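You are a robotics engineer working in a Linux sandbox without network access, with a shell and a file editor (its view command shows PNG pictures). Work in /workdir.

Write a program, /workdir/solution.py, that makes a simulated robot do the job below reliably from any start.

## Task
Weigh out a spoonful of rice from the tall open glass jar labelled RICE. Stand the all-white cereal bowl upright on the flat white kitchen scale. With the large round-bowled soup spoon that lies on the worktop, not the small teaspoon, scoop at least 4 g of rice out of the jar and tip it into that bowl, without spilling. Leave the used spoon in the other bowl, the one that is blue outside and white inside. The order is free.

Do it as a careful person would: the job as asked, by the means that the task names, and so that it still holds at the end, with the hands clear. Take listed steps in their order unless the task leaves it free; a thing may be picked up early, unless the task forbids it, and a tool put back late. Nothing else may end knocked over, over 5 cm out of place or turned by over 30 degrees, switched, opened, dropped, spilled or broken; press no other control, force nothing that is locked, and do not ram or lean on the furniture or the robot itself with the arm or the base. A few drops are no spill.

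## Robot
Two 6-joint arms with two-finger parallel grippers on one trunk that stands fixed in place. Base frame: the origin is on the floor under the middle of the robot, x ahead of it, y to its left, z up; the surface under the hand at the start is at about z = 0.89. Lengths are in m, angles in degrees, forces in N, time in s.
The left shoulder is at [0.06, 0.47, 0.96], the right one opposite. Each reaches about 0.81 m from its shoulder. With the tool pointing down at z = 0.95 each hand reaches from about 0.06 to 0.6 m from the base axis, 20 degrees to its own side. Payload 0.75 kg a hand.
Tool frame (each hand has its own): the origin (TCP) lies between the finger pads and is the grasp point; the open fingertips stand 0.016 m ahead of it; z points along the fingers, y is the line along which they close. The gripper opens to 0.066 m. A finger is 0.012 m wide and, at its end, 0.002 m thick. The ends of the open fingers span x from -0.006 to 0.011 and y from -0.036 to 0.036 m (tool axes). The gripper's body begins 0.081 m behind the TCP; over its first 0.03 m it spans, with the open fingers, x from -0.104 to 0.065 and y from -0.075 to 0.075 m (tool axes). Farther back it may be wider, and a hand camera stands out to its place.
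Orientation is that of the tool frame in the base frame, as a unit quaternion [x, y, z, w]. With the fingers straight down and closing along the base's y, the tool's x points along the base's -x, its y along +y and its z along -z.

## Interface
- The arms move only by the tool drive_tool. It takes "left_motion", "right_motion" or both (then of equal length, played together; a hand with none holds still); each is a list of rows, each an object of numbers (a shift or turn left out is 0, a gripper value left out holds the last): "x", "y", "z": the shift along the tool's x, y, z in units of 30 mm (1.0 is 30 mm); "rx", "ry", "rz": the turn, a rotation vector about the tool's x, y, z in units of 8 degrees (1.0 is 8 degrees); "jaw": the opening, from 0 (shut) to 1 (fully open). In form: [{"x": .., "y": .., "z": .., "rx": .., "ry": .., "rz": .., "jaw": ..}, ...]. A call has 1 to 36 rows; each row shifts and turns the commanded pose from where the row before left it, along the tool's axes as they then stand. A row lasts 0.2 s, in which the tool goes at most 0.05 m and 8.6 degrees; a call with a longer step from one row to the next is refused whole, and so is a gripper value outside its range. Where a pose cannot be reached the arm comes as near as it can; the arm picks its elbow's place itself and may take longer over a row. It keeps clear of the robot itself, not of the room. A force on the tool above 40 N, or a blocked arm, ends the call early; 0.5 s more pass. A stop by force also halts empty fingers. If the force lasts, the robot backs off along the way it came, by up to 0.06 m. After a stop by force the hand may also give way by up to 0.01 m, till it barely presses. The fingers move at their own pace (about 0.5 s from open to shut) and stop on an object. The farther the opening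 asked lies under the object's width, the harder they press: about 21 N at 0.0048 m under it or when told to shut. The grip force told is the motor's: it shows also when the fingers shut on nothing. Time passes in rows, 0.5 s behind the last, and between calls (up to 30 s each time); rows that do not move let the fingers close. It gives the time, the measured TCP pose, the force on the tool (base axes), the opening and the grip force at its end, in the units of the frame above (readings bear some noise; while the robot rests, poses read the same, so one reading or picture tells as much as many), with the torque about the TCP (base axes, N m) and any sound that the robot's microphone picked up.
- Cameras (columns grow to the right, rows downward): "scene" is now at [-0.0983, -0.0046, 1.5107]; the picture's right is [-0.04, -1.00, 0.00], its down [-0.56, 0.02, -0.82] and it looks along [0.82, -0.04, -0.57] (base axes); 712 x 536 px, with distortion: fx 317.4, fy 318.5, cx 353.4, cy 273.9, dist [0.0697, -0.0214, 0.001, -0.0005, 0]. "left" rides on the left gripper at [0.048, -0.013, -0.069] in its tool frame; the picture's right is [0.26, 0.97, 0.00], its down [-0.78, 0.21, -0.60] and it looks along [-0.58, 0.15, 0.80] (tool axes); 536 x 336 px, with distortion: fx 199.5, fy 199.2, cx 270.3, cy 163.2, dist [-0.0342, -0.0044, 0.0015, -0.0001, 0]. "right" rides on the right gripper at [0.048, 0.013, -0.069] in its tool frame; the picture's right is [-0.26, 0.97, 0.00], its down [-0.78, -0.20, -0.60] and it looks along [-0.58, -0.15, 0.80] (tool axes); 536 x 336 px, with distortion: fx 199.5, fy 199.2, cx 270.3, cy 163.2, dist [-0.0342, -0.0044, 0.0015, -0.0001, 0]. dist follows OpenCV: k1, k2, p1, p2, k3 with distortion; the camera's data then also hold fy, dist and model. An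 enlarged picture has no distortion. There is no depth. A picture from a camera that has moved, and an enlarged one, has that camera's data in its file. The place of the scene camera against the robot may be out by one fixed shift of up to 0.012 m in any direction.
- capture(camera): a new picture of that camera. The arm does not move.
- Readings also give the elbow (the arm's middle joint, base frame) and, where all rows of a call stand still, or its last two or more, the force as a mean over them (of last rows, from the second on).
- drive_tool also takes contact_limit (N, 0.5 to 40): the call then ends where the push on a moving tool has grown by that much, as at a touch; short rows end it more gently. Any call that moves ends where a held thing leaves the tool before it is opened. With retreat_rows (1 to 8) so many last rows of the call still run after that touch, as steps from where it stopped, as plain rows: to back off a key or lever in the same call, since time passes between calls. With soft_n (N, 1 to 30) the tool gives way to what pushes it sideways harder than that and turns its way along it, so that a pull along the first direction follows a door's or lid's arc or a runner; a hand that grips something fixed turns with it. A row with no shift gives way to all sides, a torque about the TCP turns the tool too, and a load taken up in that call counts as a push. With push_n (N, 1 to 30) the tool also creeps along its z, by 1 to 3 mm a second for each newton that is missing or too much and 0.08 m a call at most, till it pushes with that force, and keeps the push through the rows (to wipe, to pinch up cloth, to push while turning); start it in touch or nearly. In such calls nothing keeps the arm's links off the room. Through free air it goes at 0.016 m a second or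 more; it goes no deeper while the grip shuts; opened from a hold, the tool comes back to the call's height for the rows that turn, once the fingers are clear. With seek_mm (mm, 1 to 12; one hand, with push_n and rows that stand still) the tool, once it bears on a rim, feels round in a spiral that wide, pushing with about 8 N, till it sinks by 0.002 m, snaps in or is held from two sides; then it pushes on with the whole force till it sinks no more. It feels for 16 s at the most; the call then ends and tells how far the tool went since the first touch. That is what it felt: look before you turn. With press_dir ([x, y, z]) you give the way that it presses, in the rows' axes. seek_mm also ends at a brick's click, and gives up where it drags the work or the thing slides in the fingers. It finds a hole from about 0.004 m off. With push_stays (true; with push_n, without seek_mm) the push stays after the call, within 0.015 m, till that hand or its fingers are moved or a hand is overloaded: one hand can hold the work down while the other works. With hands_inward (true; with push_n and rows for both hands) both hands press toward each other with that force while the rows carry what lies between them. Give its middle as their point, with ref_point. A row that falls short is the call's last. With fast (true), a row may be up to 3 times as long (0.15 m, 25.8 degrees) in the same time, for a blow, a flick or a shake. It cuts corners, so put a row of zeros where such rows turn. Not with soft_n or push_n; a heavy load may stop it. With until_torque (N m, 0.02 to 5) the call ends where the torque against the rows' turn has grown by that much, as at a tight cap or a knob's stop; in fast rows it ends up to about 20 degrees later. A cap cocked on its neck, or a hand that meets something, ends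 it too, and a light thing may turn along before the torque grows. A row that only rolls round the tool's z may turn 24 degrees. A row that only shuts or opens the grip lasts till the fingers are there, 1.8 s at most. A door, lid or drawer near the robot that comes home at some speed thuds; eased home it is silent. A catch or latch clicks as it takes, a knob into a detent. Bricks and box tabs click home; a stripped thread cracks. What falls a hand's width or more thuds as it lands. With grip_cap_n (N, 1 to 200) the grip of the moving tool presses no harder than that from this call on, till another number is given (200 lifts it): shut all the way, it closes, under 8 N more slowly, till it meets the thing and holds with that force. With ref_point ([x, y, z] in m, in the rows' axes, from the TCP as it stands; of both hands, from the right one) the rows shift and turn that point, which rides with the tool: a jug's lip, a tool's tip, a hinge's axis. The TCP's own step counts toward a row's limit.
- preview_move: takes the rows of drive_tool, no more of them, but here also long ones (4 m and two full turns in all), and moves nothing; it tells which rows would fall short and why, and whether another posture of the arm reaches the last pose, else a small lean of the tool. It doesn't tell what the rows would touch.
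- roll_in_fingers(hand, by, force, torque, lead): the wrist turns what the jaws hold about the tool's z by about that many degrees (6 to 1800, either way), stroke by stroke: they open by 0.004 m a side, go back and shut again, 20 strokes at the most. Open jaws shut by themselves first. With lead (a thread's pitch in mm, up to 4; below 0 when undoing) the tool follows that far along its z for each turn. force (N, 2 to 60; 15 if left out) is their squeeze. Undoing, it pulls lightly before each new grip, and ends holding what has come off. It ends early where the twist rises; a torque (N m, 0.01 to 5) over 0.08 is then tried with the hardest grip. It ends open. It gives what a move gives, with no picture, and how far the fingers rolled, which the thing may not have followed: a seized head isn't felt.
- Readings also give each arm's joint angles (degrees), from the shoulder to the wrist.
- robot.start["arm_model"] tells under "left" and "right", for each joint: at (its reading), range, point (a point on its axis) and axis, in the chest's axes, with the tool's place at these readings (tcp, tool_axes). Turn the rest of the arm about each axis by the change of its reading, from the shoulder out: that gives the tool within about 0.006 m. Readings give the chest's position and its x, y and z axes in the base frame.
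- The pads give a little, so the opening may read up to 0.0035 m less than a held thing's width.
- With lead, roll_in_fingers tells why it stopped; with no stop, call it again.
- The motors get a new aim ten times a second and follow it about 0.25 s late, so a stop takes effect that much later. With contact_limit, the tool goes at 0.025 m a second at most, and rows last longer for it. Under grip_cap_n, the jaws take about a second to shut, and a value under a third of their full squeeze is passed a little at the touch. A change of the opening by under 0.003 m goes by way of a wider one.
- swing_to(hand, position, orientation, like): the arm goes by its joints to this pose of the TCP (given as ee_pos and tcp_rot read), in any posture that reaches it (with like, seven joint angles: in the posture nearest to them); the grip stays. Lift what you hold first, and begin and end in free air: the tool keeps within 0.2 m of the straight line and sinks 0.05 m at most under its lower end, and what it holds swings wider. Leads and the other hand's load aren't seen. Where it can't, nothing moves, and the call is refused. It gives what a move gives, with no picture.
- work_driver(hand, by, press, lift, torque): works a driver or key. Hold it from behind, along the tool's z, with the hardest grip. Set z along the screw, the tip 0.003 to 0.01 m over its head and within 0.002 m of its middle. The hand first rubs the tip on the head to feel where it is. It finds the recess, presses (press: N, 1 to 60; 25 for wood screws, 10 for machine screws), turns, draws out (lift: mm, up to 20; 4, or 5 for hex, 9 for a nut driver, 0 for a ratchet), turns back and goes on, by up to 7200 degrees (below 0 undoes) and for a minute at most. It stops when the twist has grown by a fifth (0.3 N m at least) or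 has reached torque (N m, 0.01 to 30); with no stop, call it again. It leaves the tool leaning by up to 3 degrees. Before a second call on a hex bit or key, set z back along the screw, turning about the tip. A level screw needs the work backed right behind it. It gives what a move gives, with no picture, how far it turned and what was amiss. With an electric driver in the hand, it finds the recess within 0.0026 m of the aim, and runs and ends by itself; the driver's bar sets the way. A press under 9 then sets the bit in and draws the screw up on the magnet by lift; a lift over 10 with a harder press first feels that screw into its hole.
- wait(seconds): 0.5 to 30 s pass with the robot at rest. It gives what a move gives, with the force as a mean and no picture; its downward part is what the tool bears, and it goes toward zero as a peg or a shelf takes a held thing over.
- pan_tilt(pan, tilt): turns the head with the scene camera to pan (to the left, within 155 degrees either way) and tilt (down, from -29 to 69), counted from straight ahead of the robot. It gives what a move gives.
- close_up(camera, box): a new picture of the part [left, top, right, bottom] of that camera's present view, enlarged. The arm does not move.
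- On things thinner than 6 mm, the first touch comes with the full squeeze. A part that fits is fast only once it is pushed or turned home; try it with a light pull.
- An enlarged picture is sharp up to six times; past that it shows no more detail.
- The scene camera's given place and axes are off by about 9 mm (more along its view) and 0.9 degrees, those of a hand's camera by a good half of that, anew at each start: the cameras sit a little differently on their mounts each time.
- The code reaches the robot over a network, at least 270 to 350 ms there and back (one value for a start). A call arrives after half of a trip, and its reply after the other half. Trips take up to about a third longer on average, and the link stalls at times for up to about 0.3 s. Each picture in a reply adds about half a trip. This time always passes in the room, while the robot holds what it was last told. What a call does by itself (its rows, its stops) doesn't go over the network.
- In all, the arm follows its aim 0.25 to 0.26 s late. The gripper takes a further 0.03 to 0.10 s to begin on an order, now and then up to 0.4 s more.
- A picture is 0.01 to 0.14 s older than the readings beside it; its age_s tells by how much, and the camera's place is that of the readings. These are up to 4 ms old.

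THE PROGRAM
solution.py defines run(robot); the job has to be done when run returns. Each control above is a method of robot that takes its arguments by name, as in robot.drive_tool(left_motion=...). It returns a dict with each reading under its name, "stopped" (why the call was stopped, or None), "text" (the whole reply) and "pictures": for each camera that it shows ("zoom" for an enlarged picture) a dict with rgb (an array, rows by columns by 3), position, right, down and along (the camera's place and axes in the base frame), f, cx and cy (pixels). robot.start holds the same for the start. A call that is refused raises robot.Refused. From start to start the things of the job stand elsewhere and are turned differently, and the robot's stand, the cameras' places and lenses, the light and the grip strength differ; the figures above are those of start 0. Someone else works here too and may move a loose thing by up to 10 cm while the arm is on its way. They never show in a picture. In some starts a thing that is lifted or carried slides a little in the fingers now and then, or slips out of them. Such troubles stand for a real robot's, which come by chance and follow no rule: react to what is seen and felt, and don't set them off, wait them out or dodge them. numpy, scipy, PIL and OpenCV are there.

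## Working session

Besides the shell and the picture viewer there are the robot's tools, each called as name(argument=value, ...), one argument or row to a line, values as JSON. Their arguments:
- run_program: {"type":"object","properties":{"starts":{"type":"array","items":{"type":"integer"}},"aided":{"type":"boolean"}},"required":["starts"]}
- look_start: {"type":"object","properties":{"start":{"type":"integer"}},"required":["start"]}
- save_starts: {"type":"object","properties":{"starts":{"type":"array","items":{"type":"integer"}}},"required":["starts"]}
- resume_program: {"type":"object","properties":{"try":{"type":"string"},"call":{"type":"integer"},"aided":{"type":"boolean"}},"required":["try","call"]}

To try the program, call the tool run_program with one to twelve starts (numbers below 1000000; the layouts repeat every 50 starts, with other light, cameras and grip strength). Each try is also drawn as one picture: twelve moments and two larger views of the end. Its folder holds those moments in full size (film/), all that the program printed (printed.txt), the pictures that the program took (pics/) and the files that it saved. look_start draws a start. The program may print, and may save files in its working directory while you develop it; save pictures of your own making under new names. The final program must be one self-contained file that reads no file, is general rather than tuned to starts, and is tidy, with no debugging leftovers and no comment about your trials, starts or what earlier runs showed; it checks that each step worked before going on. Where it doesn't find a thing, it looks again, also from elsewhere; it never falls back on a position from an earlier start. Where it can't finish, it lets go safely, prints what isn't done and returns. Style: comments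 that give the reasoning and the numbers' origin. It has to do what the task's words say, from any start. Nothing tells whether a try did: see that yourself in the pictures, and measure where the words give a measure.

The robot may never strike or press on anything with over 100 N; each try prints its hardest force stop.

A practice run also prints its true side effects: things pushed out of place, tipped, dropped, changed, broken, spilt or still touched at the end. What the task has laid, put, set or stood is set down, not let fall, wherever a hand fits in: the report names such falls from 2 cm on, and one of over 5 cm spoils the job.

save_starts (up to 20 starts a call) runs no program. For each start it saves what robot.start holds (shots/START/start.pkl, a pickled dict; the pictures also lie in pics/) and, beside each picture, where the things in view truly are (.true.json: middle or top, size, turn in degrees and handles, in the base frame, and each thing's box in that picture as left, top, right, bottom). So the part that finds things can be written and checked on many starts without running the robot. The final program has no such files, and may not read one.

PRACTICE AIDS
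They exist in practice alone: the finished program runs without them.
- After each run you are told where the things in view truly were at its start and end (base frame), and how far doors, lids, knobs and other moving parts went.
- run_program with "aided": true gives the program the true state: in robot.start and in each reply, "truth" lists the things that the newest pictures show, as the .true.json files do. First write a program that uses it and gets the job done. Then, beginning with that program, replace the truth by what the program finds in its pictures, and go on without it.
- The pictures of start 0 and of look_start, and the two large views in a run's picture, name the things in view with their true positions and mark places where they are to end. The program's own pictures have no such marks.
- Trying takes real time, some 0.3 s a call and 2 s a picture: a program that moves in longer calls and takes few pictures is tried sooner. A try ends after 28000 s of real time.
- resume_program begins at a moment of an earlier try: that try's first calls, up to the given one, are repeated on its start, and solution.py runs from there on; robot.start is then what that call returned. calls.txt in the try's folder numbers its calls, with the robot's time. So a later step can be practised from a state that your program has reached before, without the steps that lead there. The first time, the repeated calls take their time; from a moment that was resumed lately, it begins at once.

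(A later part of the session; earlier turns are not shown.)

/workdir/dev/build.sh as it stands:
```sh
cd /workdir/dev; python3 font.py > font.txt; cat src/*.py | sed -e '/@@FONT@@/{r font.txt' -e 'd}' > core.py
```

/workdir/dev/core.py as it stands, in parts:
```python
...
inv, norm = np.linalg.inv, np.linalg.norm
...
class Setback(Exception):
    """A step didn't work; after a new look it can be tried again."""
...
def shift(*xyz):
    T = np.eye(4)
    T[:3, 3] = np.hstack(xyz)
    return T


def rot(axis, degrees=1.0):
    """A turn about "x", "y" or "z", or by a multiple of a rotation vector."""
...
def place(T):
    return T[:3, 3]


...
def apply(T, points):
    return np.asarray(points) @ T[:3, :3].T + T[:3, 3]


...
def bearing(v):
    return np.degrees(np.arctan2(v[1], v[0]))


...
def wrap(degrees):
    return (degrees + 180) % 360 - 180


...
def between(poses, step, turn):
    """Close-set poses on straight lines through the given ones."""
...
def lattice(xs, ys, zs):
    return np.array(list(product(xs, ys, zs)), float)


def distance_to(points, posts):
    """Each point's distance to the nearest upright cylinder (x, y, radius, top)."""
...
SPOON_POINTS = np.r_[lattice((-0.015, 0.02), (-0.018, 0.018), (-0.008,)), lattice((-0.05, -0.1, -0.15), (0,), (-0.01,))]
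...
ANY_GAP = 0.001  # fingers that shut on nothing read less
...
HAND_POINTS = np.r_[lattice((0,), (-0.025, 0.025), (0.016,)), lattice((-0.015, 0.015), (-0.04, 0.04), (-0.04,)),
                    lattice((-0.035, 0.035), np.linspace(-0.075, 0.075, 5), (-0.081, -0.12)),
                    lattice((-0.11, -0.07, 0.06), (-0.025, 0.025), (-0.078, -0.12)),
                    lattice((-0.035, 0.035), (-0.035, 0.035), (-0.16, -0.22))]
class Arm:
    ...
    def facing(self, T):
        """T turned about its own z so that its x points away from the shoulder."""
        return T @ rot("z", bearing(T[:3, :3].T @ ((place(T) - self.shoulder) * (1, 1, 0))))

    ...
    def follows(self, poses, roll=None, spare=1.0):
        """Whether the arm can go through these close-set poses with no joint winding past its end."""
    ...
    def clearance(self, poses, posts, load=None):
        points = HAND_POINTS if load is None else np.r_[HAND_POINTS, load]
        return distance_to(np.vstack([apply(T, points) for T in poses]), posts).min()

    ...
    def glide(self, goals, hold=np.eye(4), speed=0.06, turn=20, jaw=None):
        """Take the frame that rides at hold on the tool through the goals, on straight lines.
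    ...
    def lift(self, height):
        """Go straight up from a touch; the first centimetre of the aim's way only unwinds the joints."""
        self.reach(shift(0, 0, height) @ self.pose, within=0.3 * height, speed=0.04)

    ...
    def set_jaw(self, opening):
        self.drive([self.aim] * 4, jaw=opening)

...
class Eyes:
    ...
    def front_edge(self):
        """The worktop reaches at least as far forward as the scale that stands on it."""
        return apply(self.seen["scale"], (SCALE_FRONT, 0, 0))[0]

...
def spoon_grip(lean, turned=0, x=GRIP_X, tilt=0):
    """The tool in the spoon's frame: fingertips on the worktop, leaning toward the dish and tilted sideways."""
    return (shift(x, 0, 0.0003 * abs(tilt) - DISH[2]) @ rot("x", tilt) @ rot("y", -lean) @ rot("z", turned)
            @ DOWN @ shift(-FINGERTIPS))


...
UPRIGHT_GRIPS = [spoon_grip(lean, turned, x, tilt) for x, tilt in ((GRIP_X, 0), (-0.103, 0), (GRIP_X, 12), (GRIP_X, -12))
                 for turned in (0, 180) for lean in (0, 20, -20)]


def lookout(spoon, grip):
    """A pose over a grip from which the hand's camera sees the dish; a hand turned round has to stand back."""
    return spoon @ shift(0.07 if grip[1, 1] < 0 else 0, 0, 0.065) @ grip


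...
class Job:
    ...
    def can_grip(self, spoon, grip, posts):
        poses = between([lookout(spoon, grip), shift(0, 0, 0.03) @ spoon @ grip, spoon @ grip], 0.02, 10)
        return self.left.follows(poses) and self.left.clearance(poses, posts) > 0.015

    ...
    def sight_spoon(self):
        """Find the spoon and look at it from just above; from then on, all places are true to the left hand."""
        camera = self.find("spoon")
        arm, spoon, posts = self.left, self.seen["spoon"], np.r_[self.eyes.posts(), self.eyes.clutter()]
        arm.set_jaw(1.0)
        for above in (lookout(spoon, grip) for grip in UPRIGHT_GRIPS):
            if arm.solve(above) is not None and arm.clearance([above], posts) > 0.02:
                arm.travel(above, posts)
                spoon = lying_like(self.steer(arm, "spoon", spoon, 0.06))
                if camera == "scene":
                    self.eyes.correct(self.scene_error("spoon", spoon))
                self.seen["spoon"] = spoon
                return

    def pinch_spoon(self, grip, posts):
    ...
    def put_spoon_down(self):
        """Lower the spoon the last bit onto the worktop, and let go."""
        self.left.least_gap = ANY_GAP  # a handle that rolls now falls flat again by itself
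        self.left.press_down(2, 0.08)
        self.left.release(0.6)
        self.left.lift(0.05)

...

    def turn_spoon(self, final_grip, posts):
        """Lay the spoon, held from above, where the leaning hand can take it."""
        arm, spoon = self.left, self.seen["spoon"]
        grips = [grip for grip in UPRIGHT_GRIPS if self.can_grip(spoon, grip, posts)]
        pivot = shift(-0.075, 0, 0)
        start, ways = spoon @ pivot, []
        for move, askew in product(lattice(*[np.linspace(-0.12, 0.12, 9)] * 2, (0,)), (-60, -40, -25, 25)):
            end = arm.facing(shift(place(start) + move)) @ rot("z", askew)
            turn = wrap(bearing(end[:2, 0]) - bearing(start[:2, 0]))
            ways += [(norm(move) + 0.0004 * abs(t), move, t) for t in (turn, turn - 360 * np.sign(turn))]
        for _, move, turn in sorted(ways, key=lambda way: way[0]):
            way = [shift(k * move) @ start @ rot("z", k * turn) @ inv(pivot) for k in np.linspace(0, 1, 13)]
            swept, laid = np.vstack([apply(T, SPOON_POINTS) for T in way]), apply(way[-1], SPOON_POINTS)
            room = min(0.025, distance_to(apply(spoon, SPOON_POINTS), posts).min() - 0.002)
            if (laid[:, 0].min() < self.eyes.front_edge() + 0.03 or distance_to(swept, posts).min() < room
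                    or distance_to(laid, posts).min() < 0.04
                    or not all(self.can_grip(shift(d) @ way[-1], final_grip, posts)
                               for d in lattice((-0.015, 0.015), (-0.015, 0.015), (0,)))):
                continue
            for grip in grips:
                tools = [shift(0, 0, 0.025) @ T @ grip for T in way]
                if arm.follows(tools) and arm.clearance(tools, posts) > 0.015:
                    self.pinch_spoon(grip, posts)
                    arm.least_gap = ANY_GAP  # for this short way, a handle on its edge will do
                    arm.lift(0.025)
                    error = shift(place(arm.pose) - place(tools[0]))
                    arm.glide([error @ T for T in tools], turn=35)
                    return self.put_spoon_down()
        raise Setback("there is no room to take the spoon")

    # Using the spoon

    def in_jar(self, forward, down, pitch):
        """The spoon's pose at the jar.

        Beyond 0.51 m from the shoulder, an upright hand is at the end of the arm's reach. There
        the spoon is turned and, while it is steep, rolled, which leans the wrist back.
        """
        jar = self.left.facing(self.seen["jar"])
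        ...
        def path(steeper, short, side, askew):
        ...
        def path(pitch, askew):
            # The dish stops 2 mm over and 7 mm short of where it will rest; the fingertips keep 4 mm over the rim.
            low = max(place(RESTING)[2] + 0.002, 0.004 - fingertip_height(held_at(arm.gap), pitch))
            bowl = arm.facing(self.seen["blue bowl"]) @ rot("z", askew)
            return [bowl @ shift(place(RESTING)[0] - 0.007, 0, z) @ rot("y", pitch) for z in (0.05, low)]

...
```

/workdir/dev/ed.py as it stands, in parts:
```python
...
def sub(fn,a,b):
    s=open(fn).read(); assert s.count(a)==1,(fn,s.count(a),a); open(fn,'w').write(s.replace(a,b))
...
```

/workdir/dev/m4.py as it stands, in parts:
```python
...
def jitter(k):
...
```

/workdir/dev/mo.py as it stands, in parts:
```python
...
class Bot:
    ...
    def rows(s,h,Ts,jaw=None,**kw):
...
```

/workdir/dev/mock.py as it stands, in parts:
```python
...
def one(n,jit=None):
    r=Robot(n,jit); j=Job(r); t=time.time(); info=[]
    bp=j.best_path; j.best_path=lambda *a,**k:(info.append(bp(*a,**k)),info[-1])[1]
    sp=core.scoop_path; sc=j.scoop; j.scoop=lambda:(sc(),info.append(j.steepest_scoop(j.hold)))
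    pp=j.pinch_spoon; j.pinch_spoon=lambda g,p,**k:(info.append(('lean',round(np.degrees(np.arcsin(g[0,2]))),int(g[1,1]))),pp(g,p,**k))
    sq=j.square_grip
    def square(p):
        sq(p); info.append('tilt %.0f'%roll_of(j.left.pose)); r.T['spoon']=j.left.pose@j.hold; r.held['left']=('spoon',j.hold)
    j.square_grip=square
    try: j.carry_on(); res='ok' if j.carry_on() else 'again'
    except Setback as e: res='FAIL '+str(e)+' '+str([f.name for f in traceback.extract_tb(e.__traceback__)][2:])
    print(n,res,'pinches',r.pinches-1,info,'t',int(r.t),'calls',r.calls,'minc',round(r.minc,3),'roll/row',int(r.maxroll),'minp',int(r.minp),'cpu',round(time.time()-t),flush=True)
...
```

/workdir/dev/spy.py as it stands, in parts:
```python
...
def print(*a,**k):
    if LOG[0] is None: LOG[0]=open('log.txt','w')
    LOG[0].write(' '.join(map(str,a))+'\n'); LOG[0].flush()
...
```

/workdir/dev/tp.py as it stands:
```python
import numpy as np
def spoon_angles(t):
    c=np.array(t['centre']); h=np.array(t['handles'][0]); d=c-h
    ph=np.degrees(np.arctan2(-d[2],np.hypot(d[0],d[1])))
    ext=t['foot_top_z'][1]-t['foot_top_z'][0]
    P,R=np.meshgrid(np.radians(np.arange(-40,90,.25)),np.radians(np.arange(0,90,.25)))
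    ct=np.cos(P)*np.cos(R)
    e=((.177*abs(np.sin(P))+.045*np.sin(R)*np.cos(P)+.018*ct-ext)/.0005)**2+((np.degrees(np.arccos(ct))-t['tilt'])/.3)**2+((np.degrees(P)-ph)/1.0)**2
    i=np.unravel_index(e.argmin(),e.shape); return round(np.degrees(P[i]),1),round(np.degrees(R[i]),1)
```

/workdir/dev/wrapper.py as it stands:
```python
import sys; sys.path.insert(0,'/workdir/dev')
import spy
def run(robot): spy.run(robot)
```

```bash
cd /workdir/dev; cat ed.py; cat > /tmp/e1.py <<'EOF'
import sys; sys.path.insert(0,'/workdir/dev')
from ed import *
sub(J,'''                 for turned in (0, 180) for lean in (0, 20, -20)]
''','''                 for turned in (0, 180) for lean in (0, 20, -20)]
# For a handle that passes close by the jar: grips near either end of it, with the hand leaning out beyond that end.
END_GRIPS = [spoon_grip(outward * lean, turned, x, tilt) for tilt in (0, 12, -12) for lean in (25, 45)
             for x, outward in ((-0.048, -1), (-0.113, 1)) for turned in (0, 180)]
''')
s=open(J).read()
a=s.index('    def turn_spoon(self'); b=s.index('    # Using the spoon')
s=s[:a]+'''    def ways_for_spoon(self, final_grip, posts):
        """Free ways to where the leaning hand can take the spoon, the shortest first; then ways merely into the open."""
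        spoon, pivot = self.seen["spoon"], shift(-0.075, 0, 0)
        start, moves, plans = spoon @ pivot, lattice(*[np.linspace(-0.12, 0.12, 9)] * 2, (0,)), []
        for move, askew in product(moves, (-60, -40, -25, 25)):
            end = self.left.facing(shift(place(start) + move)) @ rot("z", askew)
            turn = wrap(bearing(end[:2, 0]) - bearing(start[:2, 0]))
            plans += [(move, t) for t in (turn, turn - 360 * np.sign(turn))]
        plans.sort(key=lambda plan: norm(plan[0]) + 0.0004 * abs(plan[1]))
        for move, turn in plans + [(move, 0) for move in sorted(moves, key=norm)]:
            way = [shift(k * move) @ start @ rot("z", k * turn) @ inv(pivot) for k in np.linspace(0, 1, 13)]
            room = [distance_to(apply(T, SPOON_POINTS), posts).min() for T in way]
            if (apply(way[-1], SPOON_POINTS)[:, 0].min() < self.eyes.front_edge() + 0.03
                    or min(room) < min(0.025, room[0] - 0.002) or room[-1] < 0.04):
                continue
            if room[-1] > max(room[0], 0.02) + 0.05 if turn == 0 else all(
                    self.can_grip(shift(d) @ way[-1], final_grip, posts) for d in lattice(*[(-0.015, 0.015)] * 2, (0,))):
                yield way

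    def turn_spoon(self, final_grip, posts):
        """Lay the spoon, held from above, better for the leaning hand."""
        arm = self.left
        grips = [grip for grip in UPRIGHT_GRIPS + END_GRIPS if self.can_grip(self.seen["spoon"], grip, posts)]
        for way in self.ways_for_spoon(final_grip, posts):
            for grip in grips:
                tools = [shift(0, 0, 0.025) @ T @ grip for T in way]
                if arm.follows(tools) and arm.clearance(tools, posts) > 0.015:
                    self.pinch_spoon(grip, posts)
                    arm.least_gap = ANY_GAP  # for this short way, a handle on its edge will do
                    arm.lift(0.025)
                    error = shift(place(arm.pose) - place(tools[0]))
                    arm.glide([error @ T for T in tools], turn=35)
                    return self.put_spoon_down()
        raise Setback("there is no room to take the spoon")

'''+s[b:]
open(J,'w').write(s)
EOF
python3 /tmp/e1.py && sh build.sh; sed -i "s/int(g\[1,1\]))),pp/round(g[1,1],2),round(apply(g,FINGERTIPS)[0],3))),pp/" mock.py; python3 m4.py 3138 3139; (timeout 500 python3 m4.py 0 50 > /tmp/m4a.txt 2>&1 &) ; timeout 500 python3 m4.py 50 100 > /tmp/m4b.txt 2>&1; sleep 8; cat /tmp/m4a.txt /tmp/m4b.txt | wc -l; grep -h FAIL /tmp/m4a.txt /tmp/m4b.txt | cut -c1-150
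```

```text
A,B,C,D,E,J=('/workdir/dev/src/'+n for n in('a_geom.py','b_things.py','c_vision.py','d_arm.py','e_eyes.py','f_job.py'))
def sub(fn,a,b):
    s=open(fn).read(); assert s.count(a)==1,(fn,s.count(a),a); open(fn,'w').write(s.replace(a,b))
def part(fn,a,z,b):
    """replace from a up to (not including) z"""
    s=open(fn).read(); assert s.count(a)==1,(fn,s.count(a),a); i=s.index(a); j=len(s) if z is None else s.index(z,i+1); open(fn,'w').write(s[:i]+b+s[j:])
38 FAIL there is no room to take the spoon ['take_spoon', 'turn_spoon'] pinches 0 [] t 54 calls 28 minc 0.048 roll/row 1 minp 44 cpu 0
100
0 gap 0.022 gripgap 0.031 yaw 112 | 0 FAIL there is no room to take the spoon ['take_spoon', 'turn_spoon'] pinches 0 [] t 53 calls 28 minc 0.108 roll/
3 gap 0.004 gripgap 0.010 yaw 85 | 3 FAIL there is no room to take the spoon ['take_spoon', 'turn_spoon'] pinches 0 [] t 55 calls 28 minc 0.071 roll/r
5 gap 0.023 gripgap 0.048 yaw 64 | 5 FAIL there is no room to take the spoon ['take_spoon', 'turn_spoon'] pinches 0 [] t 55 calls 28 minc 0.081 roll/r
8 gap 0.026 gripgap 0.030 yaw 133 | 8 FAIL there is no room to take the spoon ['take_spoon', 'turn_spoon'] pinches 0 [] t 54 calls 28 minc 0.059 roll/
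17 gap 0.003 gripgap 0.077 yaw -174 | 17 FAIL there is no room to take the spoon ['take_spoon', 'turn_spoon'] pinches 0 [] t 53 calls 28 minc 0.074 ro
23 gap 0.033 gripgap 0.070 yaw 129 | 23 FAIL there is no room to take the spoon ['take_spoon', 'turn_spoon'] pinches 0 [] t 58 calls 30 minc 0.083 rol
26 gap 0.031 gripgap 0.046 yaw 156 | 26 FAIL there is no room to take the spoon ['take_spoon', 'turn_spoon'] pinches 0 [] t 54 calls 28 minc 0.061 rol
27 gap 0.017 gripgap 0.041 yaw 155 | 27 FAIL there is no room to take the spoon ['take_spoon', 'turn_spoon'] pinches 0 [] t 55 calls 29 minc 0.13 roll
47 gap 0.013 gripgap 0.092 yaw -110 | 47 FAIL there is no room to take the spoon ['take_spoon', 'turn_spoon'] pinches 0 [] t 57 calls 29 minc 0.096 ro
55 gap 0.005 gripgap 0.187 yaw -150 | 5 FAIL there is no room to take the spoon ['take_spoon', 'turn_spoon'] pinches 0 [] t 52 calls 27 minc 0.147 rol
58 gap 0.029 gripgap 0.055 yaw 124 | 8 FAIL there is no room to take the spoon ['take_spoon', 'turn_spoon'] pinches 0 [] t 54 calls 28 minc 0.077 roll
61 gap 0.006 gripgap 0.087 yaw -93 | 11 FAIL there is no room to take the spoon ['take_spoon', 'turn_spoon'] pinches 0 [] t 54 calls 29 minc 0.102 rol
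63 gap 0.016 gripgap 0.072 yaw -107 | 13 FAIL there is no room to take the spoon ['take_spoon', 'turn_spoon'] pinches 0 [] t 52 calls 27 minc 0.142 ro
68 gap 0.012 gripgap 0.057 yaw 171 | 18 FAIL there is no room to take the spoon ['take_spoon', 'turn_spoon'] pinches 0 [] t 53 calls 27 minc 0.146 rol
73 gap 0.015 gripgap 0.068 yaw 140 | 23 FAIL there is no room to take the spoon ['take_spoon', 'turn_spoon'] pinches 0 [] t 58 calls 30 minc 0.08 roll
74 gap 0.019 gripgap 0.041 yaw 166 | 24 FAIL there is no room to take the spoon ['take_spoon', 'turn_spoon'] pinches 0 [] t 52 calls 27 minc 0.141 rol
77 gap 0.005 gripgap 0.044 yaw 133 | 27 FAIL there is no room to take the spoon ['take_spoon', 'turn_spoon'] pinches 0 [] t 55 calls 29 minc 0.13 roll
81 gap 0.035 gripgap 0.042 yaw -19 | 31 FAIL there is no room to take the spoon ['take_spoon', 'turn_spoon'] pinches 0 [] t 57 calls 30 minc 0.063 rol
```

```bash
cd /workdir/dev; cat > m5.py <<'EOF'
import m4,sys
from m4 import *
ts=Job.turn_spoon
def diag(s,fg,posts):
    try: return ts(s,fg,posts)
    except Setback:
        sp=s.seen['spoon']; G=UPRIGHT_GRIPS+END_GRIPS; rows=[]
        for i,g in enumerate(G):
            poses=between([lookout(sp,g),shift(0,0,.03)@sp@g,sp@g],.02,10)
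            if s.left.follows(poses):
                d=np.array([distance_to(apply(T,HAND_POINTS),posts) for T in poses]); a,b=np.unravel_index(d.argmin(),d.shape)
                rows.append((round(d.min(),3),round(d[-1].min(),3),i,'pose',int(a),HAND_POINTS[b].tolist()))
        rows.sort(reverse=True)
        print('\n   ways',len(list(s.ways_for_spoon(fg,posts))),'jar in spoon frame',apply(inv(sp),place(s.seen['jar']))[:2],'room',distance_to(apply(sp,SPOON_POINTS),posts).min().round(3))
        for r in rows[:3]: print('     ',r)
        raise
Job.turn_spoon=diag
for k in map(int,sys.argv[1:]): one(k%50,jitter(k))
EOF
python3 m5.py 3138 0 3 5 8 17 23 26 27 47 55 58 61 63 68 73 74 77 81 | sed 's/np.float64//g' | grep -v FAIL
```

```text
   ways 8 jar in spoon frame [-0.08    0.0714] room 0.029
      ((0.016), (0.016), 44, 'pose', 0, [0.0, 0.025, 0.016])
      ((0.015), (0.015), 28, 'pose', 0, [0.0, 0.025, 0.016])
      ((0.014), (0.014), 36, 'pose', 0, [0.0, 0.025, 0.016])
0 gap 0.022 gripgap 0.031 yaw 112 | 
   ways 4 jar in spoon frame [-0.1079  0.072 ] room 0.027
      ((0.037), (0.037), 44, 'pose', 0, [0.0, 0.025, 0.016])
      ((0.036), (0.036), 28, 'pose', 0, [0.0, 0.025, 0.016])
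      ((0.035), (0.035), 36, 'pose', 0, [0.0, 0.025, 0.016])
3 gap 0.004 gripgap 0.010 yaw 85 | 
   ways 0 jar in spoon frame [-0.0981  0.0535] room 0.009
      ((0.019), (0.019), 32, 'pose', 0, [0.0, 0.025, 0.016])
      ((0.018), (0.018), 44, 'pose', 0, [0.0, 0.025, 0.016])
      ((0.018), (0.018), 28, 'pose', 0, [0.0, 0.025, 0.016])
5 gap 0.023 gripgap 0.048 yaw 64 | 
   ways 0 jar in spoon frame [-0.1435  0.0724] room 0.028
      ((0.018), (0.018), 45, 'pose', 6, [-0.015, 0.04, -0.04])
      ((0.018), (0.018), 44, 'pose', 4, [0.015, -0.04, -0.04])
      ((0.017), (0.017), 40, 'pose', 4, [0.015, -0.04, -0.04])
8 gap 0.026 gripgap 0.030 yaw 133 | 
   ways 0 jar in spoon frame [-0.0845  0.0752] room 0.032
      ((0.02), (0.02), 36, 'pose', 0, [0.0, 0.025, 0.016])
      ((0.015), (0.015), 37, 'pose', 4, [0.0, -0.025, 0.016])
      ((0.013), (0.013), 32, 'pose', 2, [0.035, 0.075, -0.081])
17 gap 0.003 gripgap 0.077 yaw -174 | 
   ways 48 jar in spoon frame [0.0142 0.0707] room 0.008
      ((0.03), (0.03), 13, 'pose', 4, [0.06, 0.025, -0.078])
      ((0.014), (0.014), 12, 'pose', 2, [-0.035, 0.075, -0.081])
      ((0.01), (0.01), 34, 'pose', 4, [0.06, 0.025, -0.078])
23 gap 0.033 gripgap 0.070 yaw 129 | 
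   ways 0 jar in spoon frame [-0.0355  0.1033] room 0.025
      ((0.016), (0.016), 36, 'pose', 1, [0.035, 0.075, -0.081])
      ((0.012), (0.012), 37, 'pose', 4, [-0.035, -0.075, -0.081])
      ((0.008), (0.008), 33, 'pose', 4, [-0.035, -0.075, -0.081])
26 gap 0.031 gripgap 0.046 yaw 156 | 
   ways 8 jar in spoon frame [-0.0517  0.0851] room 0.027
      ((0.006), (0.006), 44, 'pose', 1, [0.06, 0.025, -0.078])
      ((-0.007), (-0.007), 17, 'pose', 4, [0.035, -0.075, -0.081])
      ((-0.011), (-0.011), 33, 'pose', 6, [-0.035, -0.075, -0.081])
27 gap 0.017 gripgap 0.041 yaw 155 | 
   ways 5 jar in spoon frame [-0.0421  0.0749] room 0.018
      ((-0.001), (-0.001), 28, 'pose', 0, [0.035, 0.075, -0.081])
      ((-0.006), (0.003), 27, 'pose', 0, [0.015, -0.04, -0.04])
      ((-0.007), (-0.007), 16, 'pose', 6, [-0.11, 0.025, -0.078])
47 gap 0.013 gripgap 0.092 yaw -110 | 
   ways 5 jar in spoon frame [ 0.0288 -0.0769] room 0.015
      ((0.014), (0.014), 38, 'pose', 2, [0.0, 0.025, 0.016])
      ((0.014), (0.014), 34, 'pose', 1, [0.0, 0.025, 0.016])
      ((0.012), (0.014), 35, 'pose', 3, [0.0, -0.025, 0.016])
55 gap 0.005 gripgap 0.187 yaw -150 | 
   ways 41 jar in spoon frame [ 0.1463 -0.0212] room -0.008
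      ((-0.01), (-0.01), 12, 'pose', 2, [0.0, 0.025, 0.016])
      ((-0.011), (0.001), 15, 'pose', 3, [0.0, -0.025, 0.016])
      ((-0.011), (0.0), 17, 'pose', 3, [0.0, -0.025, 0.016])
58 gap 0.029 gripgap 0.055 yaw 124 | 
   ways 0 jar in spoon frame [-0.0541  0.0951] room 0.02
      ((0.023), (0.023), 36, 'pose', 1, [0.035, 0.075, -0.081])
      ((0.016), (0.016), 37, 'pose', 4, [-0.035, -0.075, -0.081])
      ((0.014), (0.014), 28, 'pose', 0, [0.035, 0.075, -0.081])
61 gap 0.006 gripgap 0.087 yaw -93 | 
   ways 0 jar in spoon frame [-0.0232 -0.117 ] room 0.001
      ((-0.013), (-0.013), 38, 'pose', 2, [0.0, 0.025, 0.016])
      ((-0.014), (-0.014), 34, 'pose', 2, [0.0, 0.025, 0.016])
      ((-0.014), (-0.014), 30, 'pose', 2, [0.0, 0.025, 0.016])
63 gap 0.016 gripgap 0.072 yaw -107 | 
   ways 3 jar in spoon frame [-0.0064 -0.0864] room 0.007
      ((-0.003), (-0.003), 40, 'pose', 4, [0.035, -0.075, -0.12])
      ((-0.003), (-0.003), 34, 'pose', 2, [0.0, 0.025, 0.016])
      ((-0.005), (-0.005), 6, 'pose', 4, [0.015, 0.04, -0.04])
68 gap 0.012 gripgap 0.057 yaw 171 | 
   ways 15 jar in spoon frame [-0.0202  0.0788] room 0.016
      ((-0.005), (0.001), 15, 'pose', 3, [0.035, -0.075, -0.081])
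      ((-0.007), (-0.007), 33, 'pose', 5, [-0.035, -0.075, -0.081])
      ((-0.013), (-0.013), 10, 'pose', 6, [-0.11, 0.025, -0.078])
73 gap 0.015 gripgap 0.068 yaw 140 | 
   ways 7 jar in spoon frame [-0.0344  0.1015] room 0.006
      ((0.014), (0.014), 36, 'pose', 1, [0.035, 0.075, -0.081])
      ((0.01), (0.01), 37, 'pose', 4, [-0.035, -0.075, -0.081])
      ((0.007), (0.007), 33, 'pose', 4, [-0.035, -0.075, -0.081])
74 gap 0.019 gripgap 0.041 yaw 166 | 
   ways 16 jar in spoon frame [-0.0526  0.0797] room 0.01
      ((0.01), (0.01), 36, 'pose', 0, [0.0, 0.025, 0.016])
      ((0.009), (0.009), 28, 'pose', 0, [0.035, 0.075, -0.081])
      ((0.006), (0.006), 37, 'pose', 4, [-0.035, -0.075, -0.081])
77 gap 0.005 gripgap 0.044 yaw 133 | 
   ways 0 jar in spoon frame [-0.0283  0.0682] room 0.007
      ((-0.004), (0.005), 16, 'pose', 0, [0.015, -0.04, -0.04])
      ((-0.012), (-0.012), 36, 'pose', 2, [0.035, 0.075, -0.081])
      ((-0.012), (-0.012), 15, 'pose', 4, [0.035, -0.075, -0.081])
81 gap 0.035 gripgap 0.042 yaw -19 | 
   ways 32 jar in spoon frame [-0.0988 -0.0854] room 0.028
      ((0.008), (0.008), 30, 'pose', 1, [-0.035, -0.075, -0.081])
      ((-0.005), (-0.005), 19, 'pose', 2, [-0.035, -0.075, -0.081])
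      ((-0.006), (-0.006), 20, 'pose', 2, [0.035, -0.075, -0.081])
```

```bash
cd /workdir/dev; cat > /tmp/e2.py <<'EOF'
import sys; sys.path.insert(0,'/workdir/dev')
from ed import *
sub(J,'''        for move, turn in plans + [(move, 0) for move in sorted(moves, key=norm)]:
            way = [shift(k * move) @ start @ rot("z", k * turn) @ inv(pivot) for k in np.linspace(0, 1, 13)]
            room = [distance_to(apply(T, SPOON_POINTS), posts).min() for T in way]
            if (apply(way[-1], SPOON_POINTS)[:, 0].min() < self.eyes.front_edge() + 0.03
                    or min(room) < min(0.025, room[0] - 0.002) or room[-1] < 0.04):
                continue
            if room[-1] > max(room[0], 0.02) + 0.05 if turn == 0 else all(
                    self.can_grip(shift(d) @ way[-1], final_grip, posts) for d in lattice(*[(-0.015, 0.015)] * 2, (0,))):
                yield way
''','''        for move, turn in plans + [(move, 0) for move in sorted(moves, key=norm)]:
            way = [shift(k * move) @ start @ rot("z", k * turn) @ inv(pivot) for k in np.linspace(0, 1, 13)]
            room = [distance_to(apply(T, SPOON_POINTS), posts).min() for T in way]
            inland = [apply(T, SPOON_POINTS)[:, 0].min() - self.eyes.front_edge() for T in way]
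            if min(room) < min(0.025, room[0] - 0.002) or room[-1] < 0.04:
                continue
            if turn == 0:
                if inland[-1] > min(0.03, inland[0] - 0.002) and room[-1] > room[0] + 0.04:
                    yield way
            elif inland[-1] > 0.03 and all(self.can_grip(shift(d) @ way[-1], final_grip, posts)
                                           for d in lattice((-0.015, 0.015), (-0.015, 0.015), (0,))):
                yield way
''')
sub(J,"if arm.follows(tools) and arm.clearance(tools, posts) > 0.015:\n                    self.pinch","if arm.follows(tools) and arm.clearance(tools, posts) > 0.013:\n                    self.pinch")
EOF
python3 /tmp/e2.py && sh build.sh; cat > r4.sh <<'EOF'
python3 m4.py 3138 3139; timeout 500 python3 m4.py 0 50 > /tmp/m4a.txt 2>&1 &
timeout 500 python3 m4.py 50 100 > /tmp/m4b.txt 2>&1; wait; cat /tmp/m4a.txt /tmp/m4b.txt | wc -l; grep -h FAIL /tmp/m4a.txt /tmp/m4b.txt | cut -c1-100; grep -ho "pinches [0-9]" /tmp/m4a.txt /tmp/m4b.txt | sort | uniq -c;  grep -ho "cpu [0-9]*" /tmp/m4a.txt /tmp/m4b.txt | sort -k2 -n | tail -3; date
EOF
sh r4.sh; sed -i 's/for tilt in (0, 12, -12) for lean in (25, 45)/for tilt in (0, 12, -12, 24, -24) for lean in (25, 45)/' src/f_job.py; sh build.sh; sh r4.sh
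```

```text
38 ok pinches 4 [('lean', -45, np.float64(0.98), np.float64(-0.048)), ('lean', 0, np.float64(1.0), np.float64(-0.085)), ('lean', 46, np.float64(1.0), np.float64(-0.085)), 'tilt -0', 53, (0, 0.01, 1, 30), (31, -10)] t 249 calls 108 minc 0.014 roll/row 8 minp 44 cpu 1
100
5 gap 0.023 gripgap 0.048 yaw 64 | 5 FAIL there is no room to take the spoon ['take_spoon', 'turn_sp
8 gap 0.026 gripgap 0.030 yaw 133 | 8 FAIL there is no room to take the spoon ['take_spoon', 'turn_s
23 gap 0.033 gripgap 0.070 yaw 129 | 23 FAIL there is no room to take the spoon ['take_spoon', 'turn
26 gap 0.031 gripgap 0.046 yaw 156 | 26 FAIL there is no room to take the spoon ['take_spoon', 'turn
27 gap 0.017 gripgap 0.041 yaw 155 | 27 FAIL there is no room to take the spoon ['take_spoon', 'turn
47 gap 0.013 gripgap 0.092 yaw -110 | 47 FAIL there is no room to take the spoon ['take_spoon', 'tur
55 gap 0.005 gripgap 0.187 yaw -150 | 5 FAIL there is no room to take the spoon ['take_spoon', 'turn
61 gap 0.006 gripgap 0.087 yaw -93 | 11 FAIL there is no room to take the spoon ['take_spoon', 'turn
63 gap 0.016 gripgap 0.072 yaw -107 | 13 FAIL there is no room to take the spoon ['take_spoon', 'tur
68 gap 0.012 gripgap 0.057 yaw 171 | 18 FAIL there is no room to take the spoon ['take_spoon', 'turn
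73 gap 0.015 gripgap 0.068 yaw 140 | 23 FAIL there is no room to take the spoon ['take_spoon', 'turn
74 gap 0.019 gripgap 0.041 yaw 166 | 24 FAIL there is no room to take the spoon ['take_spoon', 'turn
77 gap 0.005 gripgap 0.044 yaw 133 | 27 FAIL there is no room to take the spoon ['take_spoon', 'turn
81 gap 0.035 gripgap 0.042 yaw -19 | 31 FAIL there is no room to take the spoon ['take_spoon', 'turn
     14 pinches 0
     46 pinches 2
     35 pinches 3
      5 pinches 4
cpu 1
cpu 1
cpu 1
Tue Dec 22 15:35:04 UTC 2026
38 ok pinches 4 [('lean', -45, np.float64(0.98), np.float64(-0.048)), ('lean', 0, np.float64(1.0), np.float64(-0.085)), ('lean', 46, np.float64(1.0), np.float64(-0.085)), 'tilt -0', 53, (0, 0.01, 1, 30), (31, -10)] t 249 calls 108 minc 0.014 roll/row 8 minp 44 cpu 1
100
5 gap 0.023 gripgap 0.048 yaw 64 | 5 FAIL there is no room to take the spoon ['take_spoon', 'turn_sp
8 gap 0.026 gripgap 0.030 yaw 133 | 8 FAIL there is no room to take the spoon ['take_spoon', 'turn_s
23 gap 0.033 gripgap 0.070 yaw 129 | 23 FAIL there is no room to take the spoon ['take_spoon', 'turn
27 gap 0.017 gripgap 0.041 yaw 155 | 27 FAIL there is no room to take the spoon ['take_spoon', 'turn
55 gap 0.005 gripgap 0.187 yaw -150 | 5 FAIL there is no room to take the spoon ['take_spoon', 'turn
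61 gap 0.006 gripgap 0.087 yaw -93 | 11 FAIL there is no room to take the spoon ['take_spoon', 'turn
63 gap 0.016 gripgap 0.072 yaw -107 | 13 FAIL there is no room to take the spoon ['take_spoon', 'tur
68 gap 0.012 gripgap 0.057 yaw 171 | 18 FAIL there is no room to take the spoon ['take_spoon', 'turn
74 gap 0.019 gripgap 0.041 yaw 166 | 24 FAIL there is no room to take the spoon ['take_spoon', 'turn
77 gap 0.005 gripgap 0.044 yaw 133 | 27 FAIL there is no room to take the spoon ['take_spoon', 'turn
     10 pinches 0
     46 pinches 2
     41 pinches 3
      3 pinches 4
cpu 1
cpu 1
cpu 1
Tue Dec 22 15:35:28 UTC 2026
```

```bash
cd /workdir/dev; cat > /tmp/e3.py <<'EOF'
import sys; sys.path.insert(0,'/workdir/dev')
from ed import *
sub(J,"for tilt in (0, 12, -12, 24, -24) for lean in (25, 45)","for tilt in (0, 15, -15) for lean in (25, 45)")
sub(J,"        for above in (lookout(spoon, grip) for grip in UPRIGHT_GRIPS):\n","        for above in (shift(0, 0, higher) @ lookout(spoon, grip) for higher in (0, 0.06, 0.12) for grip in UPRIGHT_GRIPS):\n")
sub(J,'''> 0.013:
                    self.pinch_spoon(grip, posts)
''','''> 0.013:
                    if arm.clearance(tools[:1], posts) < 0.03:
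                        arm.set_jaw(0.7)  # the opening that the clearance is reckoned with
                    self.pinch_spoon(grip, posts)
''')
EOF
python3 /tmp/e3.py && sh build.sh; sh r4.sh; cp core.py ../solution.py; sed -n 1,80p spy.py
```

```text
38 ok pinches 4 [('lean', -45, np.float64(0.97), np.float64(-0.048)), ('lean', 0, np.float64(1.0), np.float64(-0.085)), ('lean', 46, np.float64(1.0), np.float64(-0.085)), 'tilt -0', 53, (0, 0.01, 1, 30), (31, -10)] t 255 calls 111 minc 0.014 roll/row 8 minp 44 cpu 1
100
5 gap 0.023 gripgap 0.048 yaw 64 | 5 FAIL there is no room to take the spoon ['take_spoon', 'turn_sp
8 gap 0.026 gripgap 0.030 yaw 133 | 8 FAIL there is no room to take the spoon ['take_spoon', 'turn_s
23 gap 0.033 gripgap 0.070 yaw 129 | 23 FAIL there is no room to take the spoon ['take_spoon', 'turn
26 gap 0.031 gripgap 0.046 yaw 156 | 26 FAIL there is no room to take the spoon ['take_spoon', 'turn
27 gap 0.017 gripgap 0.041 yaw 155 | 27 FAIL there is no room to take the spoon ['take_spoon', 'turn
47 gap 0.013 gripgap 0.092 yaw -110 | 47 FAIL there is no room to take the spoon ['take_spoon', 'tur
55 gap 0.005 gripgap 0.187 yaw -150 | 5 FAIL there is no room to take the spoon ['take_spoon', 'turn
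61 gap 0.006 gripgap 0.087 yaw -93 | 11 FAIL there is no room to take the spoon ['take_spoon', 'turn
63 gap 0.016 gripgap 0.072 yaw -107 | 13 FAIL there is no room to take the spoon ['take_spoon', 'tur
68 gap 0.012 gripgap 0.057 yaw 171 | 18 FAIL there is no room to take the spoon ['take_spoon', 'turn
74 gap 0.019 gripgap 0.041 yaw 166 | 24 FAIL there is no room to take the spoon ['take_spoon', 'turn
77 gap 0.005 gripgap 0.044 yaw 133 | 27 FAIL there is no room to take the spoon ['take_spoon', 'turn
81 gap 0.035 gripgap 0.042 yaw -19 | 31 FAIL there is no room to take the spoon ['take_spoon', 'turn
     13 pinches 0
     46 pinches 2
     37 pinches 3
      4 pinches 4
cpu 1
cpu 1
cpu 1
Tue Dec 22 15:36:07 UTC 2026
"""dev wrapper: logs calls, fits and errors against the truth"""
import sys,os,pickle,time,traceback
import numpy as np, cv2
import core
from core import *
from tp import spoon_angles
np.set_printoptions(precision=1,suppress=True,linewidth=220)
LOG=[None]
def print(*a,**k):
    if LOG[0] is None: LOG[0]=open('log.txt','w')
    LOG[0].write(' '.join(map(str,a))+'\n'); LOG[0].flush()
def both(*a):
    import builtins; builtins.print(*a); print('>>',*a)
def true_poses(truth):
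    out={'bowl':[],'jar':[],'scale':[],'spoon':[]}
    for t in truth:
        n=t['name']
        if n=='cereal bowl': out['bowl'].append(shift(t['centre'])@shift(0,0,.030))
        if n=='rice jar': out['jar'].append(shift(t['centre'])@shift(0,0,.0635))
        if n=='kitchen scale pan': out['scale'].append(shift(t['top'])@rot('z',t['yaw']+90))
        if n=='soup spoon':
            p,r=spoon_angles(t)
            out['spoon']+=[shift(t['centre'])@rot('z',t['yaw'])@rot('y',p)@rot('x',s*r)@shift(.064,0,.0045) for s in (1,-1)]
    return out
GROUP=dict(bowl_shape='bowl',ring_shape='jar',jar_shape='jar',scale_shape='scale',display_shape='scale',spoon_shape='spoon',held_spoon_shape='spoon',laden_spoon_shape='spoon',end_on_spoon_shape='spoon')
class Spy:
    def __init__(s,robot):
        s.r=robot; s.start=robot.start; s.Refused=robot.Refused; s.log=[]; s.truth=robot.start.get('truth',[]); s.n=0; s.t=0; s.last=robot.start
    def __getattr__(s,name):
        def f(**kw):
            s.n+=1
            try: r=getattr(s.r,name)(**kw)
            except s.Refused as e:
                print(f'  [{s.n}] {name} REFUSED {e}'); raise
            if 'truth' in r: s.truth=r['truth']
            s.t=r.get('t',s.t)
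            for cam,p in (r.get('pictures') or {}).items(): p['cam']=kw.get('camera'); p['call']=s.n; p['truth']=r.get('truth')
            if 'left_ee_pos' in r: s.last=r
            who=[f.name for f in traceback.extract_stack() if f.filename.endswith('core.py')]
            s.log.append(dict(n=s.n,name=name,kw=kw,who=who,r={k:v for k,v in r.items() if k!='pictures'}))
            if name in('drive_tool','swing_to'):
                h=kw.get('hand') or ('left' if 'left_motion' in kw else 'right')
                print(f"  [{s.n}] t={s.t:.0f} {'/'.join(who[2:])} {h} {np.array(r[h+'_ee_pos'])*1000} q{np.round(np.delete(r[h+'_joint angles'],2))} F{np.array(r[h+'_ft_force'])} gap {r[h+'_finger_gap']*1000:.1f}",r['stopped'] or '', [l for l in r['text'].split('\n') if 'sound' in l.lower() or 'heard' in l.lower()] or '')
            return r
        return f
def install(spy):
    os.makedirs('fits',exist_ok=True); real=core.fit; count=[0]
    def fit(views,shape,guess,spread,**kw):
        t=time.process_time(); res=real(views,shape,guess,spread,**kw); count[0]+=1
        who=[f.name for f in traceback.extract_stack() if f.filename.endswith('core.py')]
        name=shape.__name__; T=res[0][1]
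        truth=sum([v.picture.get('truth') or [] for v in views],[])
        c=true_poses(truth).get(GROUP.get(name),[])
        G=min(c,key=lambda G:norm(place(G)-place(T))+1e-4*norm(turn_of(inv(G)@T))) if c else None
        err='' if G is None else f'err {(place(T)-place(G))*1000} rot {turn_of(inv(G)@T) if GROUP[name] in("spoon","scale") else np.degrees(T[:2,2])}'
        print(f"F{count[0]} {'/'.join(who[2:])} {name} {[v.picture.get('cam') for v in views]} sup {' '.join('%.2f'%r[0] for r in res[:4])} at {place(T)*1000} moved {(place(T)-place(guess))*1000} {err} {time.process_time()-t:.1f}s",flush=True)
        pics=[]
        for v in views:
            p=dict(v.picture); f=f"fits/p{p['call']:03d}.png"
            if not os.path.exists(f): cv2.imwrite(f,np.ascontiguousarray(p['rgb'][:,:,::-1]))
            p['rgb']=f; p['pose']=v.pose; pics.append(p)
        pickle.dump(dict(pics=pics,shape=name,guess=guess,spread=spread,kw=kw,res=res,true=G,who=who),open(f'fits/{count[0]:03d}.pkl','wb'))
        return res
    core.fit=fit
    gr=core.grams_on
    def grams_on(*a):
        g=gr(*a); both('grams',g); return g
    core.grams_on=grams_on
    chk=core.Arm.check
    def check(arm,reply):
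        spy.log[-1]['aim']=arm.aim.copy(); spy.log[-1]['side']=arm.side; return chk(arm,reply)
    core.Arm.check=check
def run(robot,body=None):
    spy=Spy(robot); install(spy); core.print=both
    try: (body or core.run)(spy)
    finally: pickle.dump(spy.log,open('log.pkl','wb'))
_cl=core.Eyes.clutter
def clutter(s):
    c=_cl(s); d=norm(c[:,:2]-s.seen['spoon'][:2,3],axis=1); print('CL front',round(s.front_edge(),3),np.round(c[np.argsort(d)[:6],:2]*1000).astype(int).tolist(),'minx',c[:,0].min(initial=9).round(3)); return c
core.Eyes.clutter=clutter
```

```bash
cd /workdir; cp dev/wrapper.py solution.py
```

```text
(no output)
```

resume_program(
  try="052_start3138",
  call=110,
  aided=true,
)

```text
start 3138: the program ran to its end; ended at 459 s after 161 calls; force stops 0; side effects: none; picture: runs/053_start3138/film.png
truly, at the start (base frame, m): cereal bowl middle [0.429, -0.384, 0.921], turned 47.0 degrees; kitchen scale pan top [0.428, -0.07, 0.908], turned -90.0 degrees; soup spoon middle [0.405, 0.266, 0.899], turned -2.0 degrees; rice jar middle [0.4, 0.101, 0.969], turned -153.0 degrees; cereal bowl middle [0.598, 0.133, 0.921], turned 166.0 degrees; kitchen scale tare button middle [0.324, -0.125, 0.909], slid to -0.0 (shut 0.0, open 0.002); kitchen scale middle [0.41, -0.07, 0.899], turned -90.0 degrees
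truly, at the end (base frame, m): cereal bowl middle [0.432, -0.061, 0.939], turned 84.0 degrees; kitchen scale pan top [0.428, -0.07, 0.908], turned -90.0 degrees; soup spoon middle [0.564, 0.172, 0.945], turned -50.0 degrees; rice jar middle [0.4, 0.101, 0.969], turned -153.0 degrees; cereal bowl middle [0.598, 0.133, 0.921], turned 166.0 degrees; over-door hook middle [0.327, -0.828, 0.826], turned -90.0 degrees
truly, parts that move: kitchen scale tare button slides from 0 (shut) to 2 (open) mm: -0 at the start, -0 to -0 on the way, -0 at the end; cutlery drawer slides from 0 (shut) to 420 (open) mm: 0 at the start, 0 to 0 on the way, 0 at the end
grams 254
grams 262
```

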